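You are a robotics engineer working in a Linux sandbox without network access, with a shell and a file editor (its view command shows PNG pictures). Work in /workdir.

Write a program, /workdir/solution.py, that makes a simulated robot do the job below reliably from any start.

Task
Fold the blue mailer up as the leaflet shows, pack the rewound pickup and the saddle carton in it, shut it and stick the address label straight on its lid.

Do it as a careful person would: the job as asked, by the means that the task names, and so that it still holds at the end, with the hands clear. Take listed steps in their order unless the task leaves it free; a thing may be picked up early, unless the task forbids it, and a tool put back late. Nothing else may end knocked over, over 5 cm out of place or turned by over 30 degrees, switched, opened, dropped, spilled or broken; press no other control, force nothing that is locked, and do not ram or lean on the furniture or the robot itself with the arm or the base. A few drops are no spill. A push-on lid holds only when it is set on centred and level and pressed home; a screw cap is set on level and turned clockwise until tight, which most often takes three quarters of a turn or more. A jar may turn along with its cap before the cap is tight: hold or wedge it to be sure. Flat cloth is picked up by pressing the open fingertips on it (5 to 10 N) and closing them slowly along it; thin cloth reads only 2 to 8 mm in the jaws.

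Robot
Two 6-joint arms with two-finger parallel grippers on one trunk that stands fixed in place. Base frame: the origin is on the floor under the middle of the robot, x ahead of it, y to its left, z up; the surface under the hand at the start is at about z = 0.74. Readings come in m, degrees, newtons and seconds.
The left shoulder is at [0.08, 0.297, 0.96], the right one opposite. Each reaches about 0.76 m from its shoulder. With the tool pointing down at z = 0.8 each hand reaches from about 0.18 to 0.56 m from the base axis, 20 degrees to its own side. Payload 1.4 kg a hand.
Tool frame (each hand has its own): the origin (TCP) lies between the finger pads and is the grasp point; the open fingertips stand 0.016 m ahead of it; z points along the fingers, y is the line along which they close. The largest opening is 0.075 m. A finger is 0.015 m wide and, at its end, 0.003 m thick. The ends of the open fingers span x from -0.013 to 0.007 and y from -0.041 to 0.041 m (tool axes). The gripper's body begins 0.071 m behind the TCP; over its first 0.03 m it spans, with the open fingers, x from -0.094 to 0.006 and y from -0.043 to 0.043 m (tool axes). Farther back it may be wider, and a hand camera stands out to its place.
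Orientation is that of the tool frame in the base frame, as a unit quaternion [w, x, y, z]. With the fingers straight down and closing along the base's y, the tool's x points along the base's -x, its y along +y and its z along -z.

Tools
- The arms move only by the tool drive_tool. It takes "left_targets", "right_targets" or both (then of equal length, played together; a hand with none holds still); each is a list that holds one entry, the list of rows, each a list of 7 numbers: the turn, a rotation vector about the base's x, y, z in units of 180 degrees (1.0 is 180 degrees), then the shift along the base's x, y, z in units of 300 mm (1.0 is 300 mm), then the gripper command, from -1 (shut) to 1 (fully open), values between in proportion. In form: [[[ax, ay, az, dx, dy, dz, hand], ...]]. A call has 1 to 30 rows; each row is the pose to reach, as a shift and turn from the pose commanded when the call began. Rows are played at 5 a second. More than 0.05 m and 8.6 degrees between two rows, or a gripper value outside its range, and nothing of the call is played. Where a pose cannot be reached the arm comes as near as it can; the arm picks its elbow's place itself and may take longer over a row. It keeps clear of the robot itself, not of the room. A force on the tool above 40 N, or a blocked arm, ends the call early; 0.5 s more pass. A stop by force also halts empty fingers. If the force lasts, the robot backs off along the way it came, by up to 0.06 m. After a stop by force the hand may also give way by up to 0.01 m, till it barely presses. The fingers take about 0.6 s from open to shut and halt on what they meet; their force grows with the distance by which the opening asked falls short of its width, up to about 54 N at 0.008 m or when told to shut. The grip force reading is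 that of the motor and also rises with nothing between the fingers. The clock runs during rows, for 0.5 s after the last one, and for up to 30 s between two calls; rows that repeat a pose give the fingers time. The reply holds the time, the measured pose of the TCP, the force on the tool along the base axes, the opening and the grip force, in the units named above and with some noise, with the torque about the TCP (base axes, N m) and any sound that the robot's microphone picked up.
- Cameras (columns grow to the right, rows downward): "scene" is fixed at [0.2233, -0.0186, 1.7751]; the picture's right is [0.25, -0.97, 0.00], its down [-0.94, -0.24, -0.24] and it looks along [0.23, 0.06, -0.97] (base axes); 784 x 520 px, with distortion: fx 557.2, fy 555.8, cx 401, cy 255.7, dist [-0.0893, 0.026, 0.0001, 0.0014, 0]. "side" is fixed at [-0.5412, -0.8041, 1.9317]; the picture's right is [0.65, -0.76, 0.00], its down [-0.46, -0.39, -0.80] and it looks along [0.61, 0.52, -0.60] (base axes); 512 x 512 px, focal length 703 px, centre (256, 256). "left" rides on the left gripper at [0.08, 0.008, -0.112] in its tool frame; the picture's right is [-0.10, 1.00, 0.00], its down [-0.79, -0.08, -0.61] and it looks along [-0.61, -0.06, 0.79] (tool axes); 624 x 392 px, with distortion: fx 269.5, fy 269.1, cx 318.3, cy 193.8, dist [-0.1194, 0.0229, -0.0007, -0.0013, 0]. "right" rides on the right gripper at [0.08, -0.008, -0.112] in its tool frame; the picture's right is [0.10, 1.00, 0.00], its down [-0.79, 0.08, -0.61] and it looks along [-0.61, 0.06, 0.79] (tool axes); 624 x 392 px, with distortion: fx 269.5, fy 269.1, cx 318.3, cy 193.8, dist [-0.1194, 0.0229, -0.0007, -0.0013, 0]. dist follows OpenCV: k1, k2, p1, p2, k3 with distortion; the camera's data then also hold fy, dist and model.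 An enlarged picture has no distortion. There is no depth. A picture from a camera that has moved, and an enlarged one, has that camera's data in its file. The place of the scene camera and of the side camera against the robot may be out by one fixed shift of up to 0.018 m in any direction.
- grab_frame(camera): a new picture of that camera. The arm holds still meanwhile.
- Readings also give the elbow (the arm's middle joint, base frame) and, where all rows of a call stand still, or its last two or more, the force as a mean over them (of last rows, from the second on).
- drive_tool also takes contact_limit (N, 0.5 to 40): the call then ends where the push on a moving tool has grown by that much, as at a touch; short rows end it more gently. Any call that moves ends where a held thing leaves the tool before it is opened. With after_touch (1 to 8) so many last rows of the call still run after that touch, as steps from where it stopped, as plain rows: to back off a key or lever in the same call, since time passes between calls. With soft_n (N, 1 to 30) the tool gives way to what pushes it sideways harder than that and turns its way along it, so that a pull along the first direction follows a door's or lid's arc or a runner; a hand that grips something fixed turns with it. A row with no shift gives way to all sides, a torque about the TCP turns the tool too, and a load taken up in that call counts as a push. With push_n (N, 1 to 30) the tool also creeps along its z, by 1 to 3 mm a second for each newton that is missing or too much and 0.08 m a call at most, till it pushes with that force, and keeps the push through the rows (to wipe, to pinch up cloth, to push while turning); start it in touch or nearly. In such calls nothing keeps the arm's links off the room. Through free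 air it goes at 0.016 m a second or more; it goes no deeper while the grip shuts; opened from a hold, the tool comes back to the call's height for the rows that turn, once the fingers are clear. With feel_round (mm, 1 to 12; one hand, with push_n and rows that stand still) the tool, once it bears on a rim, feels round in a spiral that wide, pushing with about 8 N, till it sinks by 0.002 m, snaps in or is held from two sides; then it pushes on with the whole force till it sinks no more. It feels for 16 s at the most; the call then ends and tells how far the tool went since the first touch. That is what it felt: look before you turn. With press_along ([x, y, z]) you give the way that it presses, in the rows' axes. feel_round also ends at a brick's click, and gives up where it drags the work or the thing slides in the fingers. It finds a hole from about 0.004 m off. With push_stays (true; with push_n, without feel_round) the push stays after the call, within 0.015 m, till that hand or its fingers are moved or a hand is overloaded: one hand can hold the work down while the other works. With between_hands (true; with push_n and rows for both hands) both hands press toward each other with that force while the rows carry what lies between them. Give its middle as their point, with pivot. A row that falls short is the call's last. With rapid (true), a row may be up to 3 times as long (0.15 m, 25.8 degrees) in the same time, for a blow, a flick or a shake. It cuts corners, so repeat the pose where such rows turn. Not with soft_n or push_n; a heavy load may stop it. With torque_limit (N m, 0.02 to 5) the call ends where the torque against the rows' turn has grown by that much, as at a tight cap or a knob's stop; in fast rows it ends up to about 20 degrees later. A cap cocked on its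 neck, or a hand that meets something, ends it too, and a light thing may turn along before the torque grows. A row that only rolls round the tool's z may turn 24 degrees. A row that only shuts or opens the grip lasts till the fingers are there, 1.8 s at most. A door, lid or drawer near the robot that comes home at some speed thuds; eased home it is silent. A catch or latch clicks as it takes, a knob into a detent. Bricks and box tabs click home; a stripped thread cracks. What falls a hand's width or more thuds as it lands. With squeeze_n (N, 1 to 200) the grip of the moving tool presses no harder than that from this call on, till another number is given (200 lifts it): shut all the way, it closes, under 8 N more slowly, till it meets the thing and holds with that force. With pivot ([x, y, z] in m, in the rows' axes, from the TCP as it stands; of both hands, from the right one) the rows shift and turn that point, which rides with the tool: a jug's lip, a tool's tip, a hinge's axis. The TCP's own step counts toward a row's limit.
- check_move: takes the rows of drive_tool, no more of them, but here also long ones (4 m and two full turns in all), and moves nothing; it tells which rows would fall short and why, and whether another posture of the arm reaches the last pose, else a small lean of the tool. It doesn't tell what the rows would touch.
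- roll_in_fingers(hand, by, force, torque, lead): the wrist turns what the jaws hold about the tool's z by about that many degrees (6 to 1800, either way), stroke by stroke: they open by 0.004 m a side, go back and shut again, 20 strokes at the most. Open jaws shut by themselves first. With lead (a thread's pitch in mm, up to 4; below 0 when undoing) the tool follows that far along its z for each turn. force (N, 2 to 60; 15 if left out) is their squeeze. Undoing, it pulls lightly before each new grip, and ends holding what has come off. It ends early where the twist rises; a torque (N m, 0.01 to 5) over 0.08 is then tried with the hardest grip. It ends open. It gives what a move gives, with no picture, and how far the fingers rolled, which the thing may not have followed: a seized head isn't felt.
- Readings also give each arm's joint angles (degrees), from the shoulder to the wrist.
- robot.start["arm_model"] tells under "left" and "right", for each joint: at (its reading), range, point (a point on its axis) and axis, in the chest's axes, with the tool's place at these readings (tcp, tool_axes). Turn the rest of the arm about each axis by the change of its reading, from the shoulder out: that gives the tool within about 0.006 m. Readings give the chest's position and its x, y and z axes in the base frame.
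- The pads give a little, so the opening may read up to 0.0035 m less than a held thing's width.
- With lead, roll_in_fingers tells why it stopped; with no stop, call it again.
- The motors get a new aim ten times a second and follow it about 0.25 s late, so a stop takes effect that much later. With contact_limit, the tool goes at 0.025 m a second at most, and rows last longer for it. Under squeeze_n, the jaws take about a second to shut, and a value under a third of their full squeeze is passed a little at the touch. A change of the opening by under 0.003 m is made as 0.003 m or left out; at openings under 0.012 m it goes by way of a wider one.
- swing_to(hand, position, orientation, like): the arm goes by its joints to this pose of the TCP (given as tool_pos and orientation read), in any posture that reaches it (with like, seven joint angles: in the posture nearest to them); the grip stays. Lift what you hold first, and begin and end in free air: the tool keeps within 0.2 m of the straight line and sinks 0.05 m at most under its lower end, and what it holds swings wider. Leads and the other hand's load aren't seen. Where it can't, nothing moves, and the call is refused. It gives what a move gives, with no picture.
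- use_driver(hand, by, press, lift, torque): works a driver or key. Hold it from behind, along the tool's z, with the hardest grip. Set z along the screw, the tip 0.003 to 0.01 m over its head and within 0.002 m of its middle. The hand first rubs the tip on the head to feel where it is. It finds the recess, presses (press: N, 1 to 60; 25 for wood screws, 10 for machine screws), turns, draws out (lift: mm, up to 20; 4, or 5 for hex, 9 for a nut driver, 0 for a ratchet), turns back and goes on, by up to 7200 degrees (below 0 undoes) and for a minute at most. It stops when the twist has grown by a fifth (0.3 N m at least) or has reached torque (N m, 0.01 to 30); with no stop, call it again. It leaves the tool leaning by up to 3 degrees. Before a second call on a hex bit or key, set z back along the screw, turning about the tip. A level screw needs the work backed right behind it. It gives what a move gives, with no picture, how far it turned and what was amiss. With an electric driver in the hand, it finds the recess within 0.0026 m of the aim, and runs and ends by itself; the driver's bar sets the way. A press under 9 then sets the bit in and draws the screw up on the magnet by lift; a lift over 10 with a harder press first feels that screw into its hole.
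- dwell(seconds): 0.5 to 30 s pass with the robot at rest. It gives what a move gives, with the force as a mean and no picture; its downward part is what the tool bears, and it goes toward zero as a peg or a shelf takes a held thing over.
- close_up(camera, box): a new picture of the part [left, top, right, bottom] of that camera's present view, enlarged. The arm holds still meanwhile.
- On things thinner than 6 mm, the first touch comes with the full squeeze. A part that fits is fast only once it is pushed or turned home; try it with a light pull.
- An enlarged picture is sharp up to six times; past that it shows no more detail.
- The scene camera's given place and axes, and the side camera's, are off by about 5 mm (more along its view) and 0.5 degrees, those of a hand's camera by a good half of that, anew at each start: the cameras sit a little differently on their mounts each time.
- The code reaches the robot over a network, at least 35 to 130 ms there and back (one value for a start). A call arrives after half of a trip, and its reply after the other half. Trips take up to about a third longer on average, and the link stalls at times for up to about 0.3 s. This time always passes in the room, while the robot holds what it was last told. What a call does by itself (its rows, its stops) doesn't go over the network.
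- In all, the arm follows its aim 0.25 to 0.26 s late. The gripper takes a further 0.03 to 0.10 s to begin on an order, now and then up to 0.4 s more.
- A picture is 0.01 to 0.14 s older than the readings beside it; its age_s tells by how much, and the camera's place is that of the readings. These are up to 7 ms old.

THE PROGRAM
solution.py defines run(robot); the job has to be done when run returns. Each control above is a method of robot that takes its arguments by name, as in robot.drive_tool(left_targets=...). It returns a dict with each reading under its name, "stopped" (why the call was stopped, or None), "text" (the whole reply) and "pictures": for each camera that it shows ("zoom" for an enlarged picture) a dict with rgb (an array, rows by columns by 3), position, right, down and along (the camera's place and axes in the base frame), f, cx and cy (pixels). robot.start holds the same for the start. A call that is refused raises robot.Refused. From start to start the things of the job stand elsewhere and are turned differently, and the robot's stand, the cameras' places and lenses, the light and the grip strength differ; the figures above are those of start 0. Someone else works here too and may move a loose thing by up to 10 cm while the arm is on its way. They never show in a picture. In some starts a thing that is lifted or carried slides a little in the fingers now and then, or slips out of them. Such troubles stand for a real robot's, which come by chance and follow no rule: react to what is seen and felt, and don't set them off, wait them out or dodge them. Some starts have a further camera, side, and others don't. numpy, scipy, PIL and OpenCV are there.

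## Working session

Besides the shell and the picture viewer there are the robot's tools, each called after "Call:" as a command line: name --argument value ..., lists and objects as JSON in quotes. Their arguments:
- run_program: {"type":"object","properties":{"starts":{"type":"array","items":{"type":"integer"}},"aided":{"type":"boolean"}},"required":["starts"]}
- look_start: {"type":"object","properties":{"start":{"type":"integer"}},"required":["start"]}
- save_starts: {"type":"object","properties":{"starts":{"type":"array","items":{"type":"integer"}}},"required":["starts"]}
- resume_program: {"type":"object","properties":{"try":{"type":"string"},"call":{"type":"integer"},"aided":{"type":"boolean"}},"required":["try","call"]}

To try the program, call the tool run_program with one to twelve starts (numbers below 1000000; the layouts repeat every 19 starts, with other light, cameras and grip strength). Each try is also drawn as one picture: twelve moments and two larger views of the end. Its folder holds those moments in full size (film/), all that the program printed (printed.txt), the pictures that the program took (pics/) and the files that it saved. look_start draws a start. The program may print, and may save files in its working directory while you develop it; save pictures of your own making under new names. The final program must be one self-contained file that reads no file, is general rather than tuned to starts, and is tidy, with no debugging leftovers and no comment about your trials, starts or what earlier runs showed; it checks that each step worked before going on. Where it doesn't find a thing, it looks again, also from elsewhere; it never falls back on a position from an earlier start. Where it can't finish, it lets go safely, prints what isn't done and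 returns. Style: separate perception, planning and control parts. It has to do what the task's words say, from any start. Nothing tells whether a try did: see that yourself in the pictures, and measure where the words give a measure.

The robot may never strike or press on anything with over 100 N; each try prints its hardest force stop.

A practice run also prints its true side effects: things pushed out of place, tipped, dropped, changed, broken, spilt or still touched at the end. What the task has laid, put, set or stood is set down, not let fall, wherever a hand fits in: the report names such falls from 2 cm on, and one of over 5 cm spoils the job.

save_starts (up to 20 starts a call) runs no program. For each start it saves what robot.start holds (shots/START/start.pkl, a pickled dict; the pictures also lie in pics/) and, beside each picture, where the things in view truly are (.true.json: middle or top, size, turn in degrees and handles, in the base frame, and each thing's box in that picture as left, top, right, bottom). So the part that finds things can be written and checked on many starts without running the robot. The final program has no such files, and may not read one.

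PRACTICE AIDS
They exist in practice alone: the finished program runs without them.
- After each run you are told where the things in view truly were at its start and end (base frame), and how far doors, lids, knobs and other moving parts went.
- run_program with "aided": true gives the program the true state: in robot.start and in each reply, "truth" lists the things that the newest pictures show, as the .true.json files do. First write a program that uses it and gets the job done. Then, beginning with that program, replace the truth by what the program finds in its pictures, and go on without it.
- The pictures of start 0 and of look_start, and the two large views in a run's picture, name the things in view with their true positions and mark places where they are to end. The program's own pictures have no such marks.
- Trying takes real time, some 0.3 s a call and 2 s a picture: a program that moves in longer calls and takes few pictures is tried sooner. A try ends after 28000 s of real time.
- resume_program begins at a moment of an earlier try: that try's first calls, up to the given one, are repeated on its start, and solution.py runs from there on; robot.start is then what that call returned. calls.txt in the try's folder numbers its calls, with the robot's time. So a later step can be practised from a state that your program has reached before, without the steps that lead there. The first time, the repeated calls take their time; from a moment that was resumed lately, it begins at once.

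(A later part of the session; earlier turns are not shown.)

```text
truly, at the end (base frame, m): blue mailer middle [0.376, -0.049, 0.741], turned -97.0 degrees; rewound pickup middle [0.59, 0.248, 0.748], turned 179.0 degrees; blue mailer inside top [0.38, -0.05, 0.743], turned -97.0 degrees; saddle carton middle [0.472, 0.221, 0.748], turned 7.0 degrees; address label middle [0.416, -0.404, 0.815], turned -108.0 degrees; label feeder middle [0.457, -0.417, 0.777], turned -108.0 degrees; machine head middle [0.359, -0.541, 0.763], turned -86.0 degrees; machine head middle [0.359, -0.595, 0.763], turned -96.0 degrees; machine head middle [0.359, -0.645, 0.763], turned -87.0 degrees; blue mailer right inner wall middle [0.353, -0.224, 0.743], turned to -0.0 degrees (shut 90.0, open 0.0); blue mailer right lid wing middle [0.441, -0.152, 0.846], turned to -0.0 degrees (shut 90.0, open 0.0); blue mailer right wall top middle [0.357, -0.193, 0.742], turned to 0.6 degrees (shut 90.0, open 0.0); machine head middle [0.359, -0.699, 0.763], turned -93.0 degrees; blue mailer right front ear middle [0.328, -0.131, 0.773], turned to 72.2 degrees (shut 90.0, open 0.0); blue mailer right outer wall middle [0.361, -0.161, 0.742], turned to 0.6 degrees (shut 90.0, open 0.0); blue mailer right back ear middle [0.402, -0.141, 0.773], turned to 69.4 degrees (shut 90.0, open 0.0)
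truly, parts that move: blue mailer right wall top turns from 90 (shut) to 0 (open) degrees: -0 at the start, -0 to 0.9 on the way, 0.6 at the end; blue mailer right inner wall turns from 90 (shut) to 0 (open) degrees: -0 at the start, -0 to -0 on the way, -0 at the end; blue mailer right outer wall turns from 90 (shut) to 0 (open) degrees: -0 at the start, -0.2 to 1.9 on the way, 0.6 at the end; blue mailer right back ear turns from 90 (shut) to 0 (open) degrees: 0 at the start, -3.9 to 150 on the way, 69.4 at the end; blue mailer right front ear turns from 90 (shut) to 0 (open) degrees: -0 at the start, -12.6 to 155.3 on the way, 72.2 at the end; blue mailer left inner wall turns from 90 (shut) to 0 (open) degrees: -0 at the start, -0 to 136.7 on the way, 56.3 at the end; blue mailer left wall top turns from 90 (shut) to 0 (open) degrees: -0 at the start, -0 to 62.5 on the way, 26.9 at the end; blue mailer right lid wing turns from 90 (shut) to 0 (open) degrees: 0 at the start, -0.1 to 0 on the way, -0 at the end
[293] latch the left wall: the fingers missed the card.
get_ready:40 clear_table:48 raise_walls:117 fold_ears:154 FAILED roll_sides [300] Trouble('could not latch the left wall') 874s

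start 11: the program ran to its end; ended at 993 s after 364 calls; force stops 0; side effects: none; picture: runs/094_start11/film.png
truly, at the start (base frame, m): blue mailer middle [0.271, -0.125, 0.741], turned -92.0 degrees; rewound pickup middle [0.471, 0.079, 0.748], turned -150.0 degrees; blue mailer inside top [0.275, -0.125, 0.743], turned -92.0 degrees; saddle carton middle [0.316, 0.155, 0.748], turned 56.0 degrees; address label middle [0.349, -0.418, 0.815], turned -95.0 degrees; blue mailer left inner wall middle [0.276, 0.051, 0.741], turned to -0.0 degrees (shut 90.0, open 0.0); blue mailer left wall top middle [0.275, 0.02, 0.741], turned to -0.0 degrees (shut 90.0, open 0.0); blue mailer left outer wall middle [0.274, -0.012, 0.741], turned to -0.0 degrees (shut 90.0, open 0.0); blue mailer left front ear middle [0.195, -0.02, 0.741], turned to -0.0 degrees (shut 90.0, open 0.0); blue mailer right wall top middle [0.266, -0.27, 0.741], turned to -0.0 degrees (shut 90.0, open 0.0); blue mailer right outer wall middle [0.267, -0.237, 0.741], turned to -0.0 degrees (shut 90.0, open 0.0); blue mailer left back ear middle [0.353, -0.025, 0.741], turned to 0.0 degrees (shut 90.0, open 0.0); blue mailer right inner wall middle [0.265, -0.301, 0.741], turned to -0.0 degrees (shut 90.0, open 0.0); blue mailer right back ear middle [0.346, -0.23, 0.741], turned to 0.0 degrees (shut 90.0, open 0.0); blue mailer right front ear middle [0.188, -0.225, 0.741], turned to -0.0 degrees (shut 90.0, open 0.0); blue mailer right lid wing middle [0.427, -0.223, 0.741], turned to 0.0 degrees (shut 90.0, open 0.0)
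truly, at the end (base frame, m): blue mailer middle [0.401, -0.118, 0.741], turned -98.0 degrees; rewound pickup middle [0.573, 0.204, 0.748], turned -178.0 degrees; blue mailer inside top [0.405, -0.119, 0.743], turned -98.0 degrees; saddle carton middle [0.495, 0.172, 0.748], turned 47.0 degrees; address label middle [0.349, -0.418, 0.815], turned -95.0 degrees; label feeder middle [0.392, -0.421, 0.777], turned -95.0 degrees; blue mailer right lid wing middle [0.459, -0.221, 0.848], turned to -0.0 degrees (shut 90.0, open 0.0); blue mailer right inner wall middle [0.376, -0.293, 0.743], turned to -0.1 degrees (shut 90.0, open 0.0); machine head middle [0.309, -0.591, 0.763], turned -86.0 degrees; blue mailer right wall top middle [0.381, -0.262, 0.742], turned to 0.4 degrees (shut 90.0, open 0.0); blue mailer right front ear middle [0.359, -0.192, 0.771], turned to 93.6 degrees (shut 90.0, open 0.0); machine head middle [0.309, -0.645, 0.763], turned -96.0 degrees; blue mailer right outer wall middle [0.385, -0.23, 0.742], turned to 0.5 degrees (shut 90.0, open 0.0); blue mailer right back ear middle [0.424, -0.203, 0.773], turned to 87.2 degrees (shut 90.0, open 0.0); blue mailer tuck flap middle [0.487, -0.13, 0.921], turned to -0.1 degrees (shut 90.0, open 0.0); machine head middle [0.309, -0.695, 0.763], turned -87.0 degrees
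truly, parts that move: blue mailer left inner wall turns from 90 (shut) to 0 (open) degrees: -0 at the start, -0 to 118.4 on the way, 60.9 at the end; blue mailer left wall top turns from 90 (shut) to 0 (open) degrees: -0 at the start, -1 to 16 on the way, 1.9 at the end; blue mailer left outer wall turns from 90 (shut) to 0 (open) degrees: -0 at the start, -3.6 to 2.7 on the way, 0 at the end; blue mailer left front ear turns from 90 (shut) to 0 (open) degrees: -0 at the start, -19.4 to 31.3 on the way, 10 at the end; blue mailer right wall top turns from 90 (shut) to 0 (open) degrees: -0 at the start, -0 to 0.8 on the way, 0.4 at the end; blue mailer right outer wall turns from 90 (shut) to 0 (open) degrees: -0 at the start, -0.1 to 1.6 on the way, 0.5 at the end; blue mailer left back ear turns from 90 (shut) to 0 (open) degrees: 0 at the start, -3.8 to 134.8 on the way, 73.9 at the end; blue mailer right inner wall turns from 90 (shut) to 0 (open) degrees: -0 at the start, -0.1 to -0 on the way, -0.1 at the end
[61] set the carton aside: the carton was not where it had been.
[126] fold the front: the fingers missed the card.
[357] latch the left wall: no place for the mailer where the card can be reached.
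get_ready:49 clear_table:71 raise_walls:158 fold_ears:199 FAILED roll_sides [364] Trouble('could not latch the left wall') 956s

start 13: the program ran to its end; ended at 810 s after 307 calls; force stops 1, the hardest at 40 N; side effects: none; picture: runs/094_start13/film.png
truly, at the start (base frame, m): blue mailer middle [0.339, -0.041, 0.741], turned -117.0 degrees; rewound pickup middle [0.551, 0.029, 0.748], turned 177.0 degrees; blue mailer inside top [0.343, -0.042, 0.743], turned -117.0 degrees; saddle carton middle [0.54, 0.128, 0.748], turned 42.0 degrees; address label middle [0.531, -0.35, 0.815], turned -70.0 degrees; blue mailer right back ear middle [0.363, -0.168, 0.741], turned to 0.0 degrees (shut 90.0, open 0.0); blue mailer right outer wall middle [0.288, -0.141, 0.741], turned to -0.0 degrees (shut 90.0, open 0.0); blue mailer right wall top middle [0.274, -0.17, 0.741], turned to -0.0 degrees (shut 90.0, open 0.0); blue mailer right inner wall middle [0.259, -0.198, 0.741], turned to -0.0 degrees (shut 90.0, open 0.0); blue mailer right lid wing middle [0.44, -0.196, 0.741], turned to 0.0 degrees (shut 90.0, open 0.0); blue mailer left front ear middle [0.315, 0.086, 0.741], turned to -0.0 degrees (shut 90.0, open 0.0); blue mailer back wall middle [0.411, -0.077, 0.741], turned to -0.0 degrees (shut 90.0, open 0.0); blue mailer front wall middle [0.268, -0.004, 0.741], turned to 0.0 degrees (shut 90.0, open 0.0); blue mailer lid middle [0.482, -0.113, 0.741], turned to -0.0 degrees (shut 90.0, open 0.0); blue mailer right front ear middle [0.222, -0.096, 0.741], turned to -0.0 degrees (shut 90.0, open 0.0); blue mailer left outer wall middle [0.39, 0.06, 0.741], turned to -0.0 degrees (shut 90.0, open 0.0)
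truly, at the end (base frame, m): blue mailer middle [0.381, -0.006, 0.741], turned -88.0 degrees; rewound pickup middle [0.473, 0.196, 0.748], turned 178.0 degrees; blue mailer inside top [0.385, -0.006, 0.743], turned -88.0 degrees; saddle carton middle [0.591, 0.175, 0.748], turned -2.0 degrees; address label middle [0.531, -0.35, 0.815], turned -70.0 degrees; machine head middle [0.409, -0.591, 0.763], turned -86.0 degrees; machine head middle [0.409, -0.645, 0.763], turned -96.0 degrees; blue mailer left wall top middle [0.377, 0.113, 0.791], turned to 34.2 degrees (shut 90.0, open 0.0); label feeder middle [0.571, -0.335, 0.777], turned -70.0 degrees; blue mailer right inner wall middle [0.389, -0.182, 0.742], turned to -0.0 degrees (shut 90.0, open 0.0); machine head middle [0.409, -0.695, 0.763], turned -87.0 degrees; blue mailer left lid wing middle [0.45, 0.09, 0.848], turned to 0.0 degrees (shut 90.0, open 0.0); blue mailer left inner wall middle [0.378, 0.087, 0.805], turned to 71.2 degrees (shut 90.0, open 0.0); blue mailer right wall top middle [0.387, -0.151, 0.742], turned to 0.6 degrees (shut 90.0, open 0.0); blue mailer left outer wall middle [0.377, 0.095, 0.764], turned to 51.8 degrees (shut 90.0, open 0.0); blue mailer right lid wing middle [0.457, -0.096, 0.848], turned to 0.0 degrees (shut 90.0, open 0.0)
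truly, parts that move: blue mailer right back ear turns from 90 (shut) to 0 (open) degrees: 0 at the start, -1.3 to 125.9 on the way, 57.7 at the end; blue mailer right outer wall turns from 90 (shut) to 0 (open) degrees: -0 at the start, -0.8 to 4.6 on the way, 0.4 at the end; blue mailer right wall top turns from 90 (shut) to 0 (open) degrees: -0 at the start, -0 to 0.9 on the way, 0.6 at the end; blue mailer right inner wall turns from 90 (shut) to 0 (open) degrees: -0 at the start, -0 to -0 on the way, -0 at the end; blue mailer right lid wing turns from 90 (shut) to 0 (open) degrees: 0 at the start, 0 to 0.1 on the way, 0 at the end; blue mailer left front ear turns from 90 (shut) to 0 (open) degrees: -0 at the start, -12.5 to 151.7 on the way, 87.9 at the end; blue mailer back wall turns from 90 (shut) to 0 (open) degrees: -0 at the start, -0 to 98 on the way, 79.5 at the end; blue mailer front wall turns from 90 (shut) to 0 (open) degrees: 0 at the start, 0 to 140.8 on the way, 84.2 at the end
[285] latch the left wall: the fingers missed the card.
[300] latch the left wall: the fingers missed the card.
get_ready:40 clear_table:57 raise_walls:142 fold_ears:180 FAILED roll_sides [307] Trouble('could not latch the left wall') 823s

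start 14: the program ran to its end; ended at 926 s after 327 calls; force stops 0; side effects: ret box right front ear is still touched; ret box right back ear is still touched; picture: runs/094_start14/film.png
truly, at the start (base frame, m): blue mailer middle [0.235, -0.054, 0.741], turned -108.0 degrees; rewound pickup middle [0.215, 0.17, 0.748], turned -7.0 degrees; blue mailer inside top [0.239, -0.055, 0.743], turned -108.0 degrees; saddle carton middle [0.446, 0.203, 0.748], turned 12.0 degrees; address label middle [0.396, -0.363, 0.815], turned -69.0 degrees; blue mailer right lid wing middle [0.358, -0.192, 0.741], turned to 0.0 degrees (shut 90.0, open 0.0); blue mailer right back ear middle [0.278, -0.176, 0.741], turned to 0.0 degrees (shut 90.0, open 0.0); blue mailer lid middle [0.386, -0.103, 0.741], turned to -0.0 degrees (shut 90.0, open 0.0); label feeder middle [0.436, -0.348, 0.777], turned -69.0 degrees; blue mailer back wall middle [0.312, -0.079, 0.741], turned to -0.0 degrees (shut 90.0, open 0.0); blue mailer right outer wall middle [0.2, -0.161, 0.741], turned to -0.0 degrees (shut 90.0, open 0.0); blue mailer right wall top middle [0.19, -0.191, 0.741], turned to -0.0 degrees (shut 90.0, open 0.0); blue mailer left wall top middle [0.28, 0.084, 0.741], turned to -0.0 degrees (shut 90.0, open 0.0); blue mailer right inner wall middle [0.18, -0.221, 0.741], turned to -0.0 degrees (shut 90.0, open 0.0); blue mailer left inner wall middle [0.29, 0.114, 0.741], turned to -0.0 degrees (shut 90.0, open 0.0); blue mailer left outer wall middle [0.27, 0.053, 0.741], turned to -0.0 degrees (shut 90.0, open 0.0)
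truly, at the end (base frame, m): blue mailer middle [0.422, -0.014, 0.744], turned -92.0 degrees; rewound pickup middle [0.566, 0.23, 0.748], turned 88.0 degrees; blue mailer inside top [0.426, -0.014, 0.745], turned -92.0 degrees; saddle carton middle [0.566, 0.229, 0.764], turned 89.0 degrees; address label middle [0.396, -0.363, 0.815], turned -69.0 degrees; blue mailer right back ear middle [0.452, -0.111, 0.768], turned to 48.7 degrees (shut 90.0, open 0.0); blue mailer right front ear middle [0.386, -0.107, 0.768], turned to 54.2 degrees (shut 90.0, open 0.0); blue mailer left inner wall middle [0.426, 0.08, 0.808], turned to 74.4 degrees (shut 90.0, open 0.0); blue mailer right outer wall middle [0.418, -0.127, 0.741], turned to 1.6 degrees (shut 90.0, open 0.0); blue mailer left front ear middle [0.398, 0.067, 0.772], turned to 88.9 degrees (shut 90.0, open 0.0); blue mailer right wall top middle [0.416, -0.159, 0.742], turned to 0.6 degrees (shut 90.0, open 0.0); blue mailer right lid wing middle [0.468, -0.112, 0.849], turned to 0.0 degrees (shut 90.0, open 0.0); blue mailer left lid wing middle [0.476, 0.074, 0.854], turned to 0.0 degrees (shut 90.0, open 0.0); blue mailer left wall top middle [0.427, 0.106, 0.794], turned to 32.2 degrees (shut 90.0, open 0.0); blue mailer left back ear middle [0.454, 0.065, 0.773], turned to 87.4 degrees (shut 90.0, open 0.0); blue mailer left outer wall middle [0.426, 0.087, 0.769], turned to 49.3 degrees (shut 90.0, open 0.0)
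truly, parts that move: blue mailer right lid wing turns from 90 (shut) to 0 (open) degrees: 0 at the start, 0 to 0 on the way, 0 at the end; blue mailer right back ear turns from 90 (shut) to 0 (open) degrees: 0 at the start, -2.4 to 147.1 on the way, 48.7 at the end; blue mailer lid turns from 90 (shut) to 0 (open) degrees: -0 at the start, -2.9 to 0.8 on the way, -2.5 at the end; blue mailer back wall turns from 90 (shut) to 0 (open) degrees: -0 at the start, -0 to 99.3 on the way, 92.3 at the end; blue mailer right outer wall turns from 90 (shut) to 0 (open) degrees: -0 at the start, -0.1 to 1.6 on the way, 1.6 at the end; blue mailer right wall top turns from 90 (shut) to 0 (open) degrees: -0 at the start, -0 to 1 on the way, 0.6 at the end; blue mailer left wall top turns from 90 (shut) to 0 (open) degrees: -0 at the start, -0 to 62 on the way, 32.2 at the end; blue mailer right inner wall turns from 90 (shut) to 0 (open) degrees: -0 at the start, -0 to -0 on the way, -0 at the end
[286] latch the left wall: the mailer has moved.
get_ready:40 clear_table:57 raise_walls:128 fold_ears:175 FAILED roll_sides [327] Trouble('could not latch the left wall') 1110s

start 15: the program ran to its end; ended at 893 s after 323 calls; force stops 2, the hardest at 41 N; side effects: none; picture: runs/094_start15/film.png
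truly, at the start (base frame, m): blue mailer middle [0.312, 0.057, 0.741], turned -84.0 degrees; rewound pickup middle [0.512, 0.257, 0.748], turned 128.0 degrees; blue mailer inside top [0.316, 0.057, 0.743], turned -84.0 degrees; saddle carton middle [0.447, 0.356, 0.748], turned -176.0 degrees; address label middle [0.431, -0.232, 0.815], turned -78.0 degrees; blue mailer right front ear middle [0.245, -0.054, 0.741], turned to -0.0 degrees (shut 90.0, open 0.0); blue mailer right outer wall middle [0.324, -0.055, 0.741], turned to -0.0 degrees (shut 90.0, open 0.0); blue mailer right wall top middle [0.328, -0.087, 0.741], turned to -0.0 degrees (shut 90.0, open 0.0); blue mailer left inner wall middle [0.293, 0.232, 0.741], turned to -0.0 degrees (shut 90.0, open 0.0); blue mailer left wall top middle [0.297, 0.201, 0.741], turned to -0.0 degrees (shut 90.0, open 0.0); blue mailer left outer wall middle [0.3, 0.168, 0.741], turned to -0.0 degrees (shut 90.0, open 0.0); blue mailer right inner wall middle [0.331, -0.119, 0.741], turned to -0.0 degrees (shut 90.0, open 0.0); blue mailer front wall middle [0.233, 0.048, 0.741], turned to 0.0 degrees (shut 90.0, open 0.0); blue mailer left back ear middle [0.38, 0.167, 0.741], turned to 0.0 degrees (shut 90.0, open 0.0); blue mailer right back ear middle [0.402, -0.037, 0.741], turned to 0.0 degrees (shut 90.0, open 0.0); blue mailer left front ear middle [0.223, 0.15, 0.741], turned to -0.0 degrees (shut 90.0, open 0.0)
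truly, at the end (base frame, m): blue mailer middle [0.434, 0.123, 0.742], turned -79.0 degrees; rewound pickup middle [0.538, 0.376, 0.748], turned 89.0 degrees; blue mailer inside top [0.438, 0.124, 0.743], turned -79.0 degrees; saddle carton middle [0.447, 0.356, 0.748], turned -176.0 degrees; address label middle [0.431, -0.232, 0.815], turned -78.0 degrees; machine head middle [0.309, -0.445, 0.763], turned -96.0 degrees; machine head middle [0.31, -0.391, 0.763], turned -86.0 degrees; machine head middle [0.31, -0.495, 0.763], turned -87.0 degrees; machine head middle [0.31, -0.548, 0.763], turned -93.0 degrees; blue mailer left inner wall middle [0.413, 0.227, 0.806], turned to 66.1 degrees (shut 90.0, open 0.0); blue mailer left wall top middle [0.409, 0.247, 0.785], turned to 29.7 degrees (shut 90.0, open 0.0); ukulele neck middle [0.21, -0.602, 0.767], turned -90.0 degrees; blue mailer left lid wing middle [0.492, 0.23, 0.847], turned to -1.2 degrees (shut 90.0, open 0.0); bush washer middle [0.333, -0.625, 0.757], turned -90.0 degrees; bush nut middle [0.295, -0.625, 0.752], turned -90.0 degrees; neck stand middle [0.21, -0.618, 0.748], turned -90.0 degrees
truly, parts that move: blue mailer right front ear turns from 90 (shut) to 0 (open) degrees: -0 at the start, -12.9 to 149.7 on the way, 69.6 at the end; blue mailer right outer wall turns from 90 (shut) to 0 (open) degrees: -0 at the start, -2.1 to 9.7 on the way, -0 at the end; blue mailer right wall top turns from 90 (shut) to 0 (open) degrees: -0 at the start, -0 to 1.4 on the way, 0.2 at the end; blue mailer left inner wall turns from 90 (shut) to 0 (open) degrees: -0 at the start, -0 to 132 on the way, 66.1 at the end; blue mailer left wall top turns from 90 (shut) to 0 (open) degrees: -0 at the start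, -0 to 60.5 on the way, 29.7 at the end; blue mailer left outer wall turns from 90 (shut) to 0 (open) degrees: -0 at the start, -0 to 100.1 on the way, 43.6 at the end; blue mailer right inner wall turns from 90 (shut) to 0 (open) degrees: -0 at the start, -0 to 0.3 on the way, 0.2 at the end; blue mailer front wall turns from 90 (shut) to 0 (open) degrees: 0 at the start, 0 to 141 on the way, 79.4 at the end
[314] latch the left wall: no place for the mailer where the card can be reached.
get_ready:42 clear_table:50 raise_walls:111 fold_ears:161 FAILED roll_sides [323] Trouble('could not latch the left wall') 889s
```

```bash
cd /workdir && sed -n '/===== roll_sides/,$p' runs/094_start4/log.txt | cut -c1-190 | head -60; diff /tmp/src_0225/30_arm.py src/30_arm.py; diff /tmp/src_0225/60_control.py src/60_control.py
```

```text
===== roll_sides
cost 1.3
WAY left pry_stroke['leftinner',(-204.3,-22),64,0,-1] (369,44,-81) 7@-180c-90
[181] seen r d[-1,0,-2]y0 front=79 back=66!60
[182] pin 0@-180c-23  r[46,-3,-3] e[1,-3,-6] F[0,0,20] o0.0 M[0,0]y-0t0 back=60/60
[184] seen l d[1,-1,0]y-0 front=78 back=65!60
[185] 4/4 l[-179,-22,4] e[-1,0,1] F[-9,0,2] o45.4 M[-1,0]y0t0 
[190] push 8.2N l[-145,-21,53] e[4,1,-1] F[-5,0,2] o45.3 M[-1,0]y0t0 lt=13/22 li=54/40
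[191] 1/1 l[-156,-22,66] e[-1,0,-1] F[0,-1,0] o45.0 M[-1,0]y0t0 lt=2/8 li=26/18
[192] seen l d[-2,1,1]y0 front=78 back=65!60 lt=9?8!2 li=22?8
CK 192 192
[195] seen r d[4,0,0]y-1 front=78 back=59 lt=7!2 li=20?6!26
[196] pin 12@-44c-44  r[47,-6,-2] e[2,-6,-6] F[-1,-1,20] o0.0 M[-2,0]y0t0 lt=2/7 li=26/15
WAY left stand_stroke['left',-1] (371,41,-81) 56@-180c-90 58@-180c-90 60@-180c-90
[198] seen l d[-1,-2,-1]y1 front=75 back=59 lt=8!2 li=20!26
[199] 2/2 l[-194,0,11] e[-1,0,-1] F[-1,1,-1] o0.0 M[-1,1]y-0t0 lt=2/7 li=26/15
[200] 6/6 l[-69,0,71] e[-3,0,2] F[-4,0,3] o0.0 M[-1,1]y-0t0 lo=98/90 lt=10/52 li=32/15
[202] 2/2 l[-137,-1,64] e[0,-1,-1] F[1,-1,1] o0.0 M[0,0]y-0t0 lo=54/50 lt=3/10 li=27/20
[203] seen l d[-2,1,0]y0 front=72 back=59 lo=54 lt=6?9 li=17?9!27
CK 203 203
cost inf
l ['left', -1] 14 5=lw:-6b74 11=turn
WAY left strokes[] (370,43,-80)->(420,0,-80) 26@-149c174 26@-149c175
[207] seen l d[0,1,1]y0 front=72 back=61 lo=55 lt=5?6 li=21?6!26
[208] 4/4 l[-31,-62,43] e[-1,0,1] F[-2,-1,1] o2.4 M[2,-1]y-0t0 li=26/21
[209] 3/3 l[24,-18,44] e[3,2,2] F[-2,-1,1] o2.4 M[6,2]y-0t1 li=26/21
[210] 4/4 l[-44,-72,78] e[1,1,0] F[2,2,0] o43.9 M[6,2]y-0t0 li=26/21
[211] seen l d[5,3,-1]y0 front=74 back=63 lo=55 lt=4 li=22!26
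CK 211 211
WAY right brace_stroke['right',42,0] (424,-5,-80) 42@-0c-180
[213] seen r d[-3,-1,1]y-1 front=76 back=63 lo=55 lt=4 li=22!26
[214] 2/2 r[71,4,56] e[5,-2,-5] F[1,-2,3] o61.9 M[2,0]y0t0 li=26/22
[215] 3/3 r[74,2,44] e[8,1,-7] F[1,1,11] o21.1 M[2,0]y0t0 back=81/91 li=26/22 front=82/91
WAY left roll_stroke['left',-1] (423,-2,-81) 61@-168c-81 64@-146c-63 49@-122c-66 40@-90c-90
[217] seen l d[6,-3,-1]y-0 front=88 back=79 lo=51 lt=4 li=23
[218] 2/2 l[-131,0,64] e[0,0,0] F[-1,1,0] o0.0 M[-3,2]y0t0 
[220] 10/10 l[-81,3,32] e[-2,3,4] F[0,2,-2] o10.6 M[-3,2]y0t0 lo=90/90 lt=49/90 li=125/90 front=82/88
[242] 2/2 l[-78,-1,83] e[2,-1,-5] F[0,1,-2] o21.9 M[-11,-4]y2t11 lo=85/90 lt=40/90 li=96/90 ro=11/0
[243] UNSEEN l d[0,0,0]y0 front=88 back=86?12 lo=90?12!85 lt=90?12!40 li=90?12!96 ro=0!11
[244] seen s d[-4,3,1]y-1 OFF[-6,-7]y3 front=83 back=83 lo=83 lt=75?9!40 li=75?8!95 ro=3!11
CK 244 244
cost 6.1
WAY right brace_stroke['right',42,0] (423,-4,-81) 42@0c-180
[247] UNSEEN r d[0,0,0]y0 front=83 back=83 lo=83 lt=75?9!40 li=75?8!95
[248] seen s d[-6,-3,0]y-0 OFF[-2,-7]y3 front=81 back=79 lo=84 lt=71?6!40 li=74!94
[249] 2/2 r[70,-2,52] e[4,-3,-5] F[0,-2,2] o39.9 M[-3,-7]y2t10 lt=40/71 li=92/74 ro=10/3
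[250] 3/3 r[78,-1,37] e[12,-2,-14] F[1,0,11] o21.9 M[0,-8]y1t9 lt=39/71 li=87/74 ro=9/3
WAY left roll_stroke['left',-1] (419,1,-81) 64@-146c-63 64@-146c-63 49@-122c-66 40@-90c-90
[253] UNSEEN l d[0,0,0]y-0 front=91?12 back=91?12 lo=84!56 lt=71?6!38 li=74!82
[254] seen s d[-2,-6,0]y0 front=92 back=86 lo=58 lt=80!38 li=83 ro=4
[255] 2/2 l[-94,1,58] e[3,1,9] F[-1,-3,2] o0.0 M[0,-3]y1t0 lt=38/80
[257] 10/10 l[-55,19,61] e[24,19,33] F[2,-3,10] o10.2 M[1,-2]y1t0 lo=58/90 lt=30/90 li=90/90
  !![264] stopped in row 7 (left hand): the arm was blocked (hand on something outside); the commanded pose is now the measured one ['stopped in row 7 (left hand): the arm was blocked (hand 
  !![272] stopped in row 5 (left hand): the arm was blocked (hand on something outside); the commanded pose is now the measured one ['stopped in row 5 (left hand): the arm was blocked (hand 
[279] 2/2 l[-86,-13,70] e[-6,-13,-19] F[0,0,-1] o21.7 M[-21,4]y-3t0 lo=39/90 lt=32/90 li=67/90 front=78/92
[280] seen l d[-24,6,1]y-3 front=77 back=85 lo=38 lt=73!32 li=24!67
CK 280 280
cost 2.7
WAY right brace_stroke['right',42,0] (415,27,-84) 42@-0c180
[284] seen r d[-1,-2,-2]y-0 front=79 back=79 lo=38!42 lt=73!32 li=24!67
14a15
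> MOST_LEAD = 125.0
121,123c122,125
<         """How far the motors must aim beyond these angles for the fingertips to press with a force."""
<         moves = self.forward(q[..., None, :] + 1e-4 * np.eye(6))[..., :3, 3] - self.forward(q)[..., None, :3, 3]
<         return moves @ force / 1e-4 / JOINT_STIFFNESS
---
>         """How far the motors must aim beyond these angles for the fingertips to press with a force, if that is not too far."""
>         moves = (self.forward(q[..., None, :] + 1e-4 * np.eye(6))[..., :3, 3] - self.forward(q)[..., None, :3, 3]) / 1e-4
>         lead = moves @ force / JOINT_STIFFNESS
>         return lead / np.maximum(np.linalg.norm(lead[..., None, :] @ moves, axis=-1) / MOST_LEAD, 1)
75,76c75,76
<             if "would meet" in why and nudges < 6:
<                 nudges, away = nudges + 1, X if "body" in why else self.arms[hand].mirror * Y
---
>             if "out of reach" in why and nudges < 6:
>                 nudges, away = nudges + 1, self.arms[hand].mirror * Y if "other arm" in why else X
84,86c84,92
<     def push(self, hand, stops):
<         """Follow stops that press on the card; where the fingers lag, press harder until they get there."""
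<         arm, more = self.arms[hand], 0.0
---
>     def push(self, hand, stops, holding=None):
>         """Follow stops that press on the card; where the fingers lag, press harder until they get there.
> 
>         If the other hand holds the card at a stop, it takes up the push, and the stops go along as far as it gives."""
>         def given(stop):
>             return self.tip(other) @ inverse(held) @ stop.pose if holding else stop.pose
> 
>         arm, other, more = self.arms[hand], OTHER[hand], 0.0
>         held = self.tip(other)
92,93c98,101
<                 self.follow(hand, [Stop(stop.pose, stop.mailer, stop.opening, stop.force + more * way, speed=stop.speed)], hold=0)
<                 lag, hardest = (stop.pose - self.tip(hand))[:3, 3] @ way, planned + more > HARDEST_PUSH - 0.1
---
>                 if holding:
>                     self.follow(other, [Stop(holding.pose, stop.mailer, 0, holding.force - stop.force * (1, 1, 0), speed=150)], hold=0)
>                 self.follow(hand, [Stop(given(stop), stop.mailer, stop.opening, stop.force + more * way, speed=stop.speed)], hold=0)
>                 lag, hardest = (given(stop) - self.tip(hand))[:3, 3] @ way, planned + more > HARDEST_PUSH - 0.1
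126c134
<         self.unsure.clear()
---
>         self.unsure = set(HANDS)
131c139
<         """After a row that fell short it is not known just where a hand is told to be; in free air, tell it anew."""
---
>         """After a stop or a row that fell short it is not known just where a hand is told to be; in free air, tell it anew."""
```

```bash
cd /workdir && sed -n '/===== roll_sides/,/===== pack/p' runs/084_start7/log.txt | cut -c1-190 | head -32; diff /tmp/src_0225/55_strokes.py src/55_strokes.py | head -120 | cut -c1-220
```

```text
===== roll_sides
cost 3.0
WAY left pry_stroke['leftinner',(-204.3,-22),64,0,-1] (364,23,-101) 7@180c-90
[152] seen r d[-1,0,-1]y0 front=80 back=63 lfe=91 lbe=86 rfe=93 rbe=77
[153] pin 0@-180c-23  r[45,-1,-2] e[0,-1,-4] F[-1,1,20] o0.0 M[0,0]y0t0 rbe=74/81
[155] seen l d[0,0,-1]y-1 front=79 back=63 lfe=90 lbe=87 rfe=92 rbe=77
[156] 4/4 l[-179,-23,3] e[-2,-1,0] F[-7,0,2] o43.6 M[0,0]y0t0 
[157] 5/5 l[-155,-22,47] e[-6,0,-7] F[-5,0,2] o43.6 M[1,0]y0t0 lt=15/22 li=41/40
[158] 1/1 l[-159,-23,64] e[-3,-1,-4] F[0,-1,-1] o42.8 M[1,0]y0t0 lt=2/8 li=17/18
[159] seen l d[0,0,1]y0 front=80 back=63 lfe=89 lbe=88 lt=4?8 li=16?9 rfe=93 rbe=77
CK 159 159
[162] seen r d[0,0,1]y0 front=79 back=62 lfe=90 lbe=90!85 li=15?6 rfe=93 rbe=78
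[163] pin 12@-90c-68  r[47,-3,-1] e[2,-3,-5] F[1,0,20] o0.0 M[0,0]y-0t0 lt=2/7
WAY left stand_stroke['left',-1] (364,25,-101) 57@-168c-82 59@-168c-81 61@-168c-81
[165] seen l d[2,0,-2]y-0 front=79 back=61 lfe=90 lbe=89 lt=4 li=17 rfe=93 rbe=78
[166] 2/2 l[-194,-2,7] e[-1,-2,-2] F[-1,1,-1] o0.0 M[-1,0]y0t0 lt=2/7
[167] 6/6 l[-70,-1,71] e[-3,-1,1] F[-5,1,2] o0.0 M[-1,0]y0t0 lbe=113/90 lo=100/90 lt=10/52 lfe=142/90 li=20/15
[169] 2/2 l[-137,-1,65] e[1,-1,0] F[2,-1,1] o0.0 M[-1,0]y0t0 front=69/79 lbe=85/89 lo=55/50 lt=4/10
[170] seen l d[-1,-1,1]y-0 front=77!69 back=60 lfe=90 lbe=89 lo=54 lt=5?8 li=16?8 rfe=94 rbe=78
CK 170 170
cost inf
l ['left', -1] 14 0.7
WAY right strokes[] (363,24,-102)->(360,20,-80) 26@-30c5 26@-19c16 26@-8c27
[174] seen r d[0,0,2]y1 front=71 back=62 lfe=89 lbe=88 lo=54 lt=6?8 li=18?8 rfe=91 rbe=74
[175] 4/4 r[30,-61,44] e[0,0,2] F[0,0,2] o2.5 M[-3,0]y-0t1 
[176] 3/3 r[51,-49,43] e[-3,-1,1] F[-4,1,0] o2.5 M[-7,0]y-0t0 
[177] 4/4 r[44,-73,78] e[-2,1,0] F[-2,1,0] o43.6 M[-7,0]y-0t0 front=76/71
[178] seen r d[-4,2,-1]y-1 front=76 back=64 lfe=89 lbe=87 lo=52 lt=4?7 li=16?8 rfe=90 rbe=73
CK 178 178
WAY right brace_stroke['right',42,0] (362,25,-81) 42@-0c-180
[180] seen r d[-2,-1,1]y0 front=77 back=64 lfe=89 lbe=87 lo=52 lt=4?7 li=16?8 rfe=89 rbe=72
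[181] 2/2 r[71,4,57] e[3,-3,-3] F[0,-1,2] o58.7 M[0,1]y-0t1 
15c15,16
< PIN_FORCE = 22.0
---
> TUCK_FOLD = 120.0
> PIN_FORCE, DRAG = 22.0, 1.2
17c18
< LABEL_FREE, LABEL_DROOP = 71.0, 4.0
---
> LABEL_FREE, LABEL_DROOP, LABEL_HOVER = 71.0, 4.0, 30.0
18a20
> CAMERA, SIGHT = np.array([80.0, 0, -128]), unit((-0.35, 0, 0.94))
75c77
<                 ("table", *shares), speed=speed)
---
>                 ("table", *shares), speed=speed, toward=frame[:3, 2])
262c264
<     stop = functools.partial(flap_stop, mailer, side, sign)
---
>     stop = functools.partial(flap_stop, mailer.folded({wall: max(mailer.angles[wall], 86) for wall in EARS}), side, sign)
290,291c292,293
<     """Push the tuck over while the other hand holds the lid; not too far, since its spring is what keeps the lid shut."""
<     def push(angle, load=1.0, gap=0.0, reach=39):
---
>     """Push the tuck over while the other hand holds the lid."""
>     def push(angle, load=1.0, gap=0.0, reach=40):
295,297c297,299
<     now, rest = mailer.angles["tuck"], mailer.sprung_back({"tuck": 124}, held=True).angles["tuck"]
<     there = [push(angle) for angle in (15, 32, 50, 68, 86, 105, 124) if angle > now + 4]
<     return [push(now, 0, 13), push(now, 0)], there, [push(105, 0.6), push(86, 0.3), push(rest, 0), push(rest, 0, 14)]
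---
>     now, rest = mailer.angles["tuck"], mailer.sprung_back({"tuck": TUCK_FOLD}, held=True).angles["tuck"]
>     there = [push(angle) for angle in np.linspace(12, TUCK_FOLD, 8) if angle > now + 4]
>     return [push(now, 0, 13), push(now, 0)], there, [push(98, 0.6), push(80, 0.3), push(rest, 0), push(rest, 0, 14)]
315c317,319
<     """Wedge lid and tuck between the fingers, lower them until the tuck is behind the front wall, and press the lid home."""
---
>     """Wedge lid and tuck between the fingers, lower them until the tuck is behind the front wall, and press the lid home.
> 
>     The tuck is bent no further than it must be, since its spring is what keeps the lid shut."""
327,328c331,332
<     take = [stop(now, now / 2, *row) for row in ((-36, 47, 0, 0, 6), (-10, 47, 0, 1, 5), (12, 45, 0, 2, 3), (28, 41, 0, 3))]
<     lower = [stop(*row) for row in ((14, 6, 31, 40, 2, 3.5), (28, 14, 33, 39, 3, 2.5), (42, 22, 34, 38, 3, 1), (56, 29, 35, 37, 3), (68, 34, 35, 36, 3), (76, 36, 35, 36, 3))
---
>     take = [stop(now, now / 2, *row) for row in ((-44, 48, 0, 0, 11), (-16, 48, 0, 0, 11), (4, 47, 0, 2, 10), (14, 42, 0, 3, 5), (25, 37, 0, 3.5))]
>     lower = [stop(*row) for row in ((14, 6, 27, 36, 2, 3), (28, 14, 30, 35, 3, 2), (42, 22, 32, 35, 3, 1), (56, 29, 34, 34, 3), (68, 34, 35, 34, 3), (76, 36, 35, 35, 3))
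356c360
<     return [Way(side, abs(slant) / 10, pry_stroke, panel, edge, shares, slope, slant, sign, spots=spots)
---
>     return [Way(side, abs(slant) / 10, pry_stroke, panel, edge, shares, slope, slant, sign, spots=spots, pushes=True)
410c414,415
<     return [Way(hand, along / 60, tuck_stroke, SIDE[hand] * along, holds=lid_hold_ways(mailer, OTHER[hand]), pushes=True) for hand in HANDS for along in (10, 35)]
---
>     return [Way(hand, along / 60, tuck_stroke, SIDE[hand] * along, holds=lid_hold_ways(mailer, OTHER[hand]), pushes=True)
>             for hand in HANDS for along in (-10, 10, 35)]
416c421
<     return [Way(hand, abs(slant - 56) / 40, edge_hold_stroke, "lid", max(mailer.angles["lid"], 0), (s * 59, 155), 70, -s * slant, sign, 3)
---
>     return [Way(hand, abs(slant - 56) / 40, edge_hold_stroke, "lid", max(mailer.angles["lid"], 0), (s * 59, 155), 70, -s * slant, sign, 5)
433c438
<     leave = [Stop(held.pose @ pose(-away * Z), held.mailer, 18, touch=held.touch, ignore=held.ignore) for away in (0, 20, 45)]
---
>     leave = [held] + [Stop(held.pose @ pose(-away * Z), held.mailer, 18, touch=held.touch, ignore=held.ignore) for away in (0, 20, 45)]
452c457
<     """Stops that slide the mailer to another place while the hand holds it as at this stop."""
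---
>     """Stops that slide the mailer to another place, against its drag, while the hand holds it as at this stop."""
455c460,463
<     return [stop.at(blend(start, goal, (i + 1) / count)) for i in range(count)]
---
>     stops = [stop.at(blend(start, goal, (i + 1) / count)) for i in range(count)]
>     for before, after in zip([stop] + stops, stops):
>         after.force += DRAG * unit((after.pose - before.pose)[:3, 3])
>     return stops
515,517c523,525
< def hanging_label(grip, up):
<     """The pose, in the mailer's frame, of the held label with its far end some way above where that is to be stuck."""
<     return pose(np.add(LABEL_ON_LID, (0, 40, up)), turn(X, -grip[0] - LABEL_DROOP)) @ pose(-40 * Y)
---
> def hanging_label(slope, up):
>     """The pose, in the mailer's frame, of the label at a slope with its far end some way above where that is to be stuck."""
>     return pose(np.add(LABEL_ON_LID, (0, 40, up)), turn(X, -slope)) @ pose(-40 * Y)
523c531
<     Amiss is how the label hangs off its expected place, in the mailer's frame."""
---
>     Amiss is how the label is off its expected place in the fingers."""
525,526c533,535
<         chord = LABEL_FREE * (1 - 0.1 * np.radians(hanging - slope) ** 2)
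<         return label_stop(mailer, mailer.frame @ inverse(amiss) @ pose(LABEL_ON_LID), grip, (0, 40, up) - chord * turn(X, -slope) @ Y, *more)
---
>         chord, label = LABEL_FREE * (1 - 0.1 * np.radians(hanging - slope) ** 2), hanging_label(slope, up)
>         flat = mailer.frame @ label @ inverse(label @ amiss) @ pose(LABEL_ON_LID)
>         return label_stop(mailer, flat, grip, (0, 40, up) - chord * turn(X, -slope) @ Y, *more)
530c539,545
<     return [stop(hanging, up=30), stop(hanging, up=6)], there, [stop(12, 8, away) for away in (0, 14, 28, 50)]
---
>     return [stop(hanging, up=LABEL_HOVER), stop(hanging, up=6)], there, [stop(12, 8, away) for away in (0, 14, 28, 50)]
> 
> 
> def look_stroke(mailer, target, side):
>     """The hand's camera looks at a point of the mailer, at best from a given side."""
>     axes, askew = mailer.frame[:3, :3] @ ATTITUDES, np.degrees(np.arccos(-ATTITUDES @ SIGHT @ unit(side)))
>     return [Stop(pose(mailer.point(*target) - axes @ (CAMERA + 245 * SIGHT), axes), mailer, cost=askew ** 2 / 100)], [], []
```

```bash
cd /workdir && for r in 084_start7 084_start1 084_start3 084_start12 094_start2 094_start4 094_start5 094_start6 094_start10 094_start13 094_start14 094_start15; do echo "== $r"; grep -m1 -B2 -A4 "WAY left roll_stroke" runs/$r/log.txt | cut -c1-150 | sed 's/ lfe=.*//' ; done; diff /tmp/src_0225/70_job.py src/70_job.py | grep -A25 -B3 "def latch" | head -60
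```

```text
== 084_start7
[196] 2/2 r[73,3,54] e[2,-2,-3] F[1,-1,4] o43.9 M[1,0]y1t0 
[197] 3/3 r[75,1,45] e[5,0,-5] F[0,-1,12] o23.0 M[1,0]y1t0 back=84/91
WAY left roll_stroke['left',-1] (377,22,-90) 62@-157c-73 55@-142c-67 43@-108c-77 40@-90c-90
[199] seen l d[3,-1,-1]y0 front=88 back=83
[200] 2/2 l[-129,1,66] e[0,1,0] F[-2,1,-1] o0.0 M[-1,0]y0t0 
[202] 10/10 l[-80,2,34] e[-1,2,6] F[-5,-5,3] o14.0 M[-1,0]y0t1 lbe=91/90 lo=90/90 lt=74/90 li=96/90
  !![206] None ['heard: click']
== 084_start1
[222] 2/2 r[69,4,58] e[3,-2,-2] F[1,-3,4] o58.9 M[1,1]y0t0 
[223] 3/3 r[71,2,46] e[5,2,-4] F[2,0,13] o20.7 M[1,2]y0t0 back=83/91 front=84/91
WAY left roll_stroke['left',-1] (362,-82,-101) 64@-146c-63 49@-122c-66 40@-90c-90 40@-90c-90
[225] UNSEEN l d[0,0,0]y0 front=91?12 back=91?12!83
[226] seen s d[2,1,0]y0 front=83 back=82
[227] 2/2 l[-132,-2,63] e[0,-2,0] F[0,-1,0] o0.0 M[-1,0]y0t0 
[229] 10/10 l[-77,2,34] e[2,2,6] F[2,1,1] o12.7 M[0,2]y-1t1 li=101/90 lt=71/90 lo=90/90 lbe=90/90
== 084_start3
[199] 2/2 r[63,1,55] e[2,-2,-2] F[1,-2,5] o40.3 M[2,0]y0t0 
[200] 3/3 r[65,1,47] e[4,1,-4] F[0,1,13] o20.2 M[2,0]y0t0 back=86/91
WAY left roll_stroke['left',-1] (361,-98,-100) 64@-146c-63 49@-122c-66 40@-90c-90 40@-90c-90
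[202] seen l d[5,4,-2]y1 front=88 back=85
[203] 2/2 l[-139,-1,54] e[0,-1,-3] F[0,0,-1] o0.0 M[-2,-2]y-0t0 lbe=82/71
  !![205] stopped in row 4 (left hand): the held thing left the tool; the commanded pose is now the measured one ['stopped in row 4 (left hand): the h
[207] 10/10 l[-70,-3,31] e[9,-3,2] F[2,0,-2] o8.6 M[11,1]y-2t0 back=90/85 lo=90/90 lt=72/90 lbe=90/90 li=108/90
== 084_start12
[212] 2/2 r[68,0,53] e[3,-3,-3] F[0,-1,4] o38.0 M[2,1]y0t0 
[213] 3/3 r[70,-1,46] e[4,-1,-5] F[0,0,11] o19.8 M[2,2]y0t0 back=84/91
WAY left roll_stroke['left',-1] (395,5,-91) 62@-157c-73 55@-142c-67 43@-108c-77 40@-90c-90
[215] seen l d[9,3,-1]y0 OFF[-7,-1]y-0 front=88 back=83
[216] 2/2 l[-134,2,62] e[-1,2,0] F[-1,1,0] o0.0 M[-7,-1]y-0t0 lbe=82/76
  !![218] stopped in row 3 (left hand): the held thing left the tool; the commanded pose is now the measured one ['stopped in row 3 (left hand): the h
  !![219] stopped in row 1 (left hand): the held thing left the tool; the commanded pose is now the measured one ['stopped in row 1 (left hand): the h
== 094_start2
[217] 2/2 r[71,4,54] e[3,-2,-6] F[0,-2,2] o61.9 M[1,-1]y0t0 
[218] 3/3 r[83,4,35] e[15,4,-16] F[1,4,10] o21.9 M[-1,-4]y1t5 front=91/91 ro=5/0 back=86/91
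WAY left roll_stroke['left',-1] (446,185,-71) 62@-157c-73 64@-146c-63 49@-122c-66 40@-90c-90
[220] UNSEEN l d[0,0,0]y0 front=91?12 back=91?12 lo=50 lt=38!4 li=3?6!28 ro=0!5
[221] seen s d[3,-3,1]y0 front=91 back=85 lo=48!53 lt=38!4 li=5!28
[222] 2/2 l[-127,1,64] e[-1,1,0] F[0,1,-2] o0.0 M[-4,-2]y1t5 lt=4/38 li=28/5 lo=53/48
[224] 10/10 l[-77,3,31] e[3,3,3] F[2,2,0] o9.9 M[5,6]y-2t0 lt=58/90 li=120/90 lo=90/90
== 094_start4
[214] 2/2 r[71,4,56] e[5,-2,-5] F[1,-2,3] o61.9 M[2,0]y0t0 li=26/22
[215] 3/3 r[74,2,44] e[8,1,-7] F[1,1,11] o21.1 M[2,0]y0t0 back=81/91 li=26/22 front=82/91
WAY left roll_stroke['left',-1] (423,-2,-81) 61@-168c-81 64@-146c-63 49@-122c-66 40@-90c-90
[217] seen l d[6,-3,-1]y-0 front=88 back=79 lo=51 lt=4 li=23
[218] 2/2 l[-131,0,64] e[0,0,0] F[-1,1,0] o0.0 M[-3,2]y0t0 
[220] 10/10 l[-81,3,32] e[-2,3,4] F[0,2,-2] o10.6 M[-3,2]y0t0 lo=90/90 lt=49/90 li=125/90 front=82/88
[242] 2/2 l[-78,-1,83] e[2,-1,-5] F[0,1,-2] o21.9 M[-11,-4]y2t11 lo=85/90 lt=40/90 li=96/90 ro=11/0
== 094_start5
[198] 2/2 r[71,4,57] e[4,-2,-3] F[1,-3,3] o55.9 M[0,1]y1t1 
[199] 3/3 r[73,1,44] e[6,1,-7] F[1,0,11] o21.7 M[0,1]y1t0 front=85/91 back=84/91
WAY left roll_stroke['left',-1] (426,100,-81) 62@-157c-73 64@-146c-63 49@-122c-66 40@-90c-90
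[201] seen l d[2,0,-1]y1 front=84 back=83 lo=52 lt=9!4 li=22!27
[202] 2/2 l[-128,1,64] e[0,1,-1] F[-1,1,0] o0.0 M[-1,1]y0t0 lt=4/9 li=27/22
  !![203] stopped in row 30 (left hand): the held thing left the tool; the commanded pose is now the measured one ['stopped in row 30 (left hand): the
[205] 10/10 l[-80,1,29] e[-1,1,1] F[-3,-4,0] o11.8 M[-1,2]y-1t0 lo=90/90 lt=47/90 li=126/90
== 094_start6
[202] 2/2 r[67,4,58] e[3,-1,-2] F[1,-1,4] o52.0 M[1,0]y0t0 lt=4/13
[203] 3/3 r[69,0,46] e[4,0,-5] F[1,0,13] o21.0 M[1,0]y0t0 lt=4/13
WAY left roll_stroke['left',-1] (414,-65,-101) 64@-146c-63 59@-132c-58 49@-122c-66 40@-90c-90
[205] seen l d[5,0,-1]y0 front=87 back=82 lo=47 lt=10!4 li=22!27
[206] 2/2 l[-135,1,64] e[-1,1,2] F[-1,0,1] o0.0 M[-2,0]y-0t0 li=27/22 lt=4/10
[208] 10/10 l[-81,2,31] e[-1,2,2] F[0,0,0] o11.2 M[0,1]y-0t0 li=126/90 lt=48/90 lo=90/90
[230] 2/2 l[-80,0,84] e[0,0,-4] F[0,0,-1] o21.8 M[1,0]y1t1 li=74/90 lt=35/90 lo=52/90
== 094_start10
[183] 2/2 r[68,1,57] e[2,-3,-2] F[-1,-1,5] o50.8 M[0,1]y0t0 li=31/23 lt=1/14
[184] 3/3 r[69,0,47] e[3,0,-4] F[1,0,13] o20.6 M[0,1]y0t0 li=31/23 lt=1/14
WAY left roll_stroke['left',-1] (367,-59,-101) 64@-146c-63 49@-122c-66 40@-90c-90 40@-90c-90
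[186] seen l d[7,0,-1]y1 OFF[-7,1]y-1 front=89 back=82 lo=43 lt=10!1 li=23!31
[187] 2/2 l[-138,1,58] e[-1,1,0] F[-1,0,1] o0.0 M[-7,1]y-1t0 li=31/23 lt=1/10
[189] 10/10 l[-81,2,31] e[-2,2,3] F[-1,1,-1] o11.0 M[-4,1]y-1t0 li=125/90 lt=49/90 lo=90/90
[211] 2/2 l[-81,-1,86] e[-1,-1,-3] F[0,0,-2] o22.0 M[-3,-1]y0t1 li=73/90 lt=35/90 lo=51/90
== 094_start13
[214] 2/2 r[70,5,57] e[4,-3,-4] F[1,-1,2] o65.0 M[1,0]y0t0 
[215] 3/3 r[72,3,45] e[6,2,-6] F[1,0,12] o21.0 M[1,0]y0t0 back=83/91 front=82/91
WAY left roll_stroke['left',-1] (403,-36,-90) 62@-157c-73 64@-146c-63 49@-122c-66 40@-90c-90
[217] seen l d[2,0,-1]y-0 front=86 back=81 lo=48 lt=30!4 li=3!29
[218] 2/2 l[-131,1,63] e[-2,1,0] F[-2,0,0] o0.0 M[-2,-1]y0t0 li=29/3 lt=4/30
  !![219] stopped in row 30 (left hand): the held thing left the tool; the commanded pose is now the measured one ['stopped in row 30 (left hand): the
[221] 10/10 l[-81,2,31] e[-2,2,3] F[-5,-2,-1] o11.2 M[-2,0]y0t0 lo=90/90 li=125/90 lt=48/90
== 094_start14
[208] 2/2 r[72,-1,56] e[5,-3,-4] F[0,-1,4] o51.9 M[0,0]y0t0 li=27/16
[209] 3/3 r[72,-1,46] e[5,-1,-5] F[0,0,11] o20.9 M[0,0]y0t0 back=83/91 li=27/16 front=85/91
WAY left roll_stroke['left',-1] (423,-24,-91) 64@-146c-63 59@-132c-58 49@-122c-66 40@-90c-90
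[211] seen l d[5,-1,-2]y1 front=91 back=81 lo=45 lt=7!2 li=22!27
[212] 2/2 l[-138,0,58] e[-1,0,0] F[-1,0,-1] o0.0 M[-2,0]y-0t0 lt=2/7 li=27/22 front=85/91
[214] 10/10 l[-81,3,32] e[-1,3,3] F[-2,-1,0] o10.9 M[0,1]y-0t0 lt=48/90 li=126/90 lo=90/90 front=86/91
[237] 2/2 l[-80,-2,84] e[0,-2,-5] F[0,0,-2] o21.7 M[2,-1]y1t1 lt=35/90 li=74/90 lo=52/90
== 094_start15
[196] 2/2 r[72,5,56] e[3,-3,-4] F[0,-3,2] o62.4 M[-1,1]y-0t0 
[197] 3/3 r[76,3,44] e[7,2,-7] F[2,2,11] o22.4 M[-1,1]y-0t0 front=84/91 back=82/91
WAY left roll_stroke['left',-1] (425,77,-81) 62@-157c-73 64@-146c-63 49@-122c-66 40@-90c-90
[199] seen l d[3,-1,3]y-0 front=84 back=81 lo=53 lt=10!3 li=21!27
[200] 2/2 l[-128,0,65] e[-1,0,-1] F[0,1,-1] o0.0 M[-2,1]y0t0 li=27/21 lt=3/10
[202] 10/10 l[-82,1,30] e[-3,1,2] F[-1,0,1] o11.2 M[-2,1]y0t0 li=126/90 lt=48/90 lo=90/90
[221] 2/2 l[-81,-4,83] e[-1,-4,-5] F[0,-1,-1] o21.6 M[-9,-4]y2t10 ro=10/0 lt=38/90 lo=84/90
```

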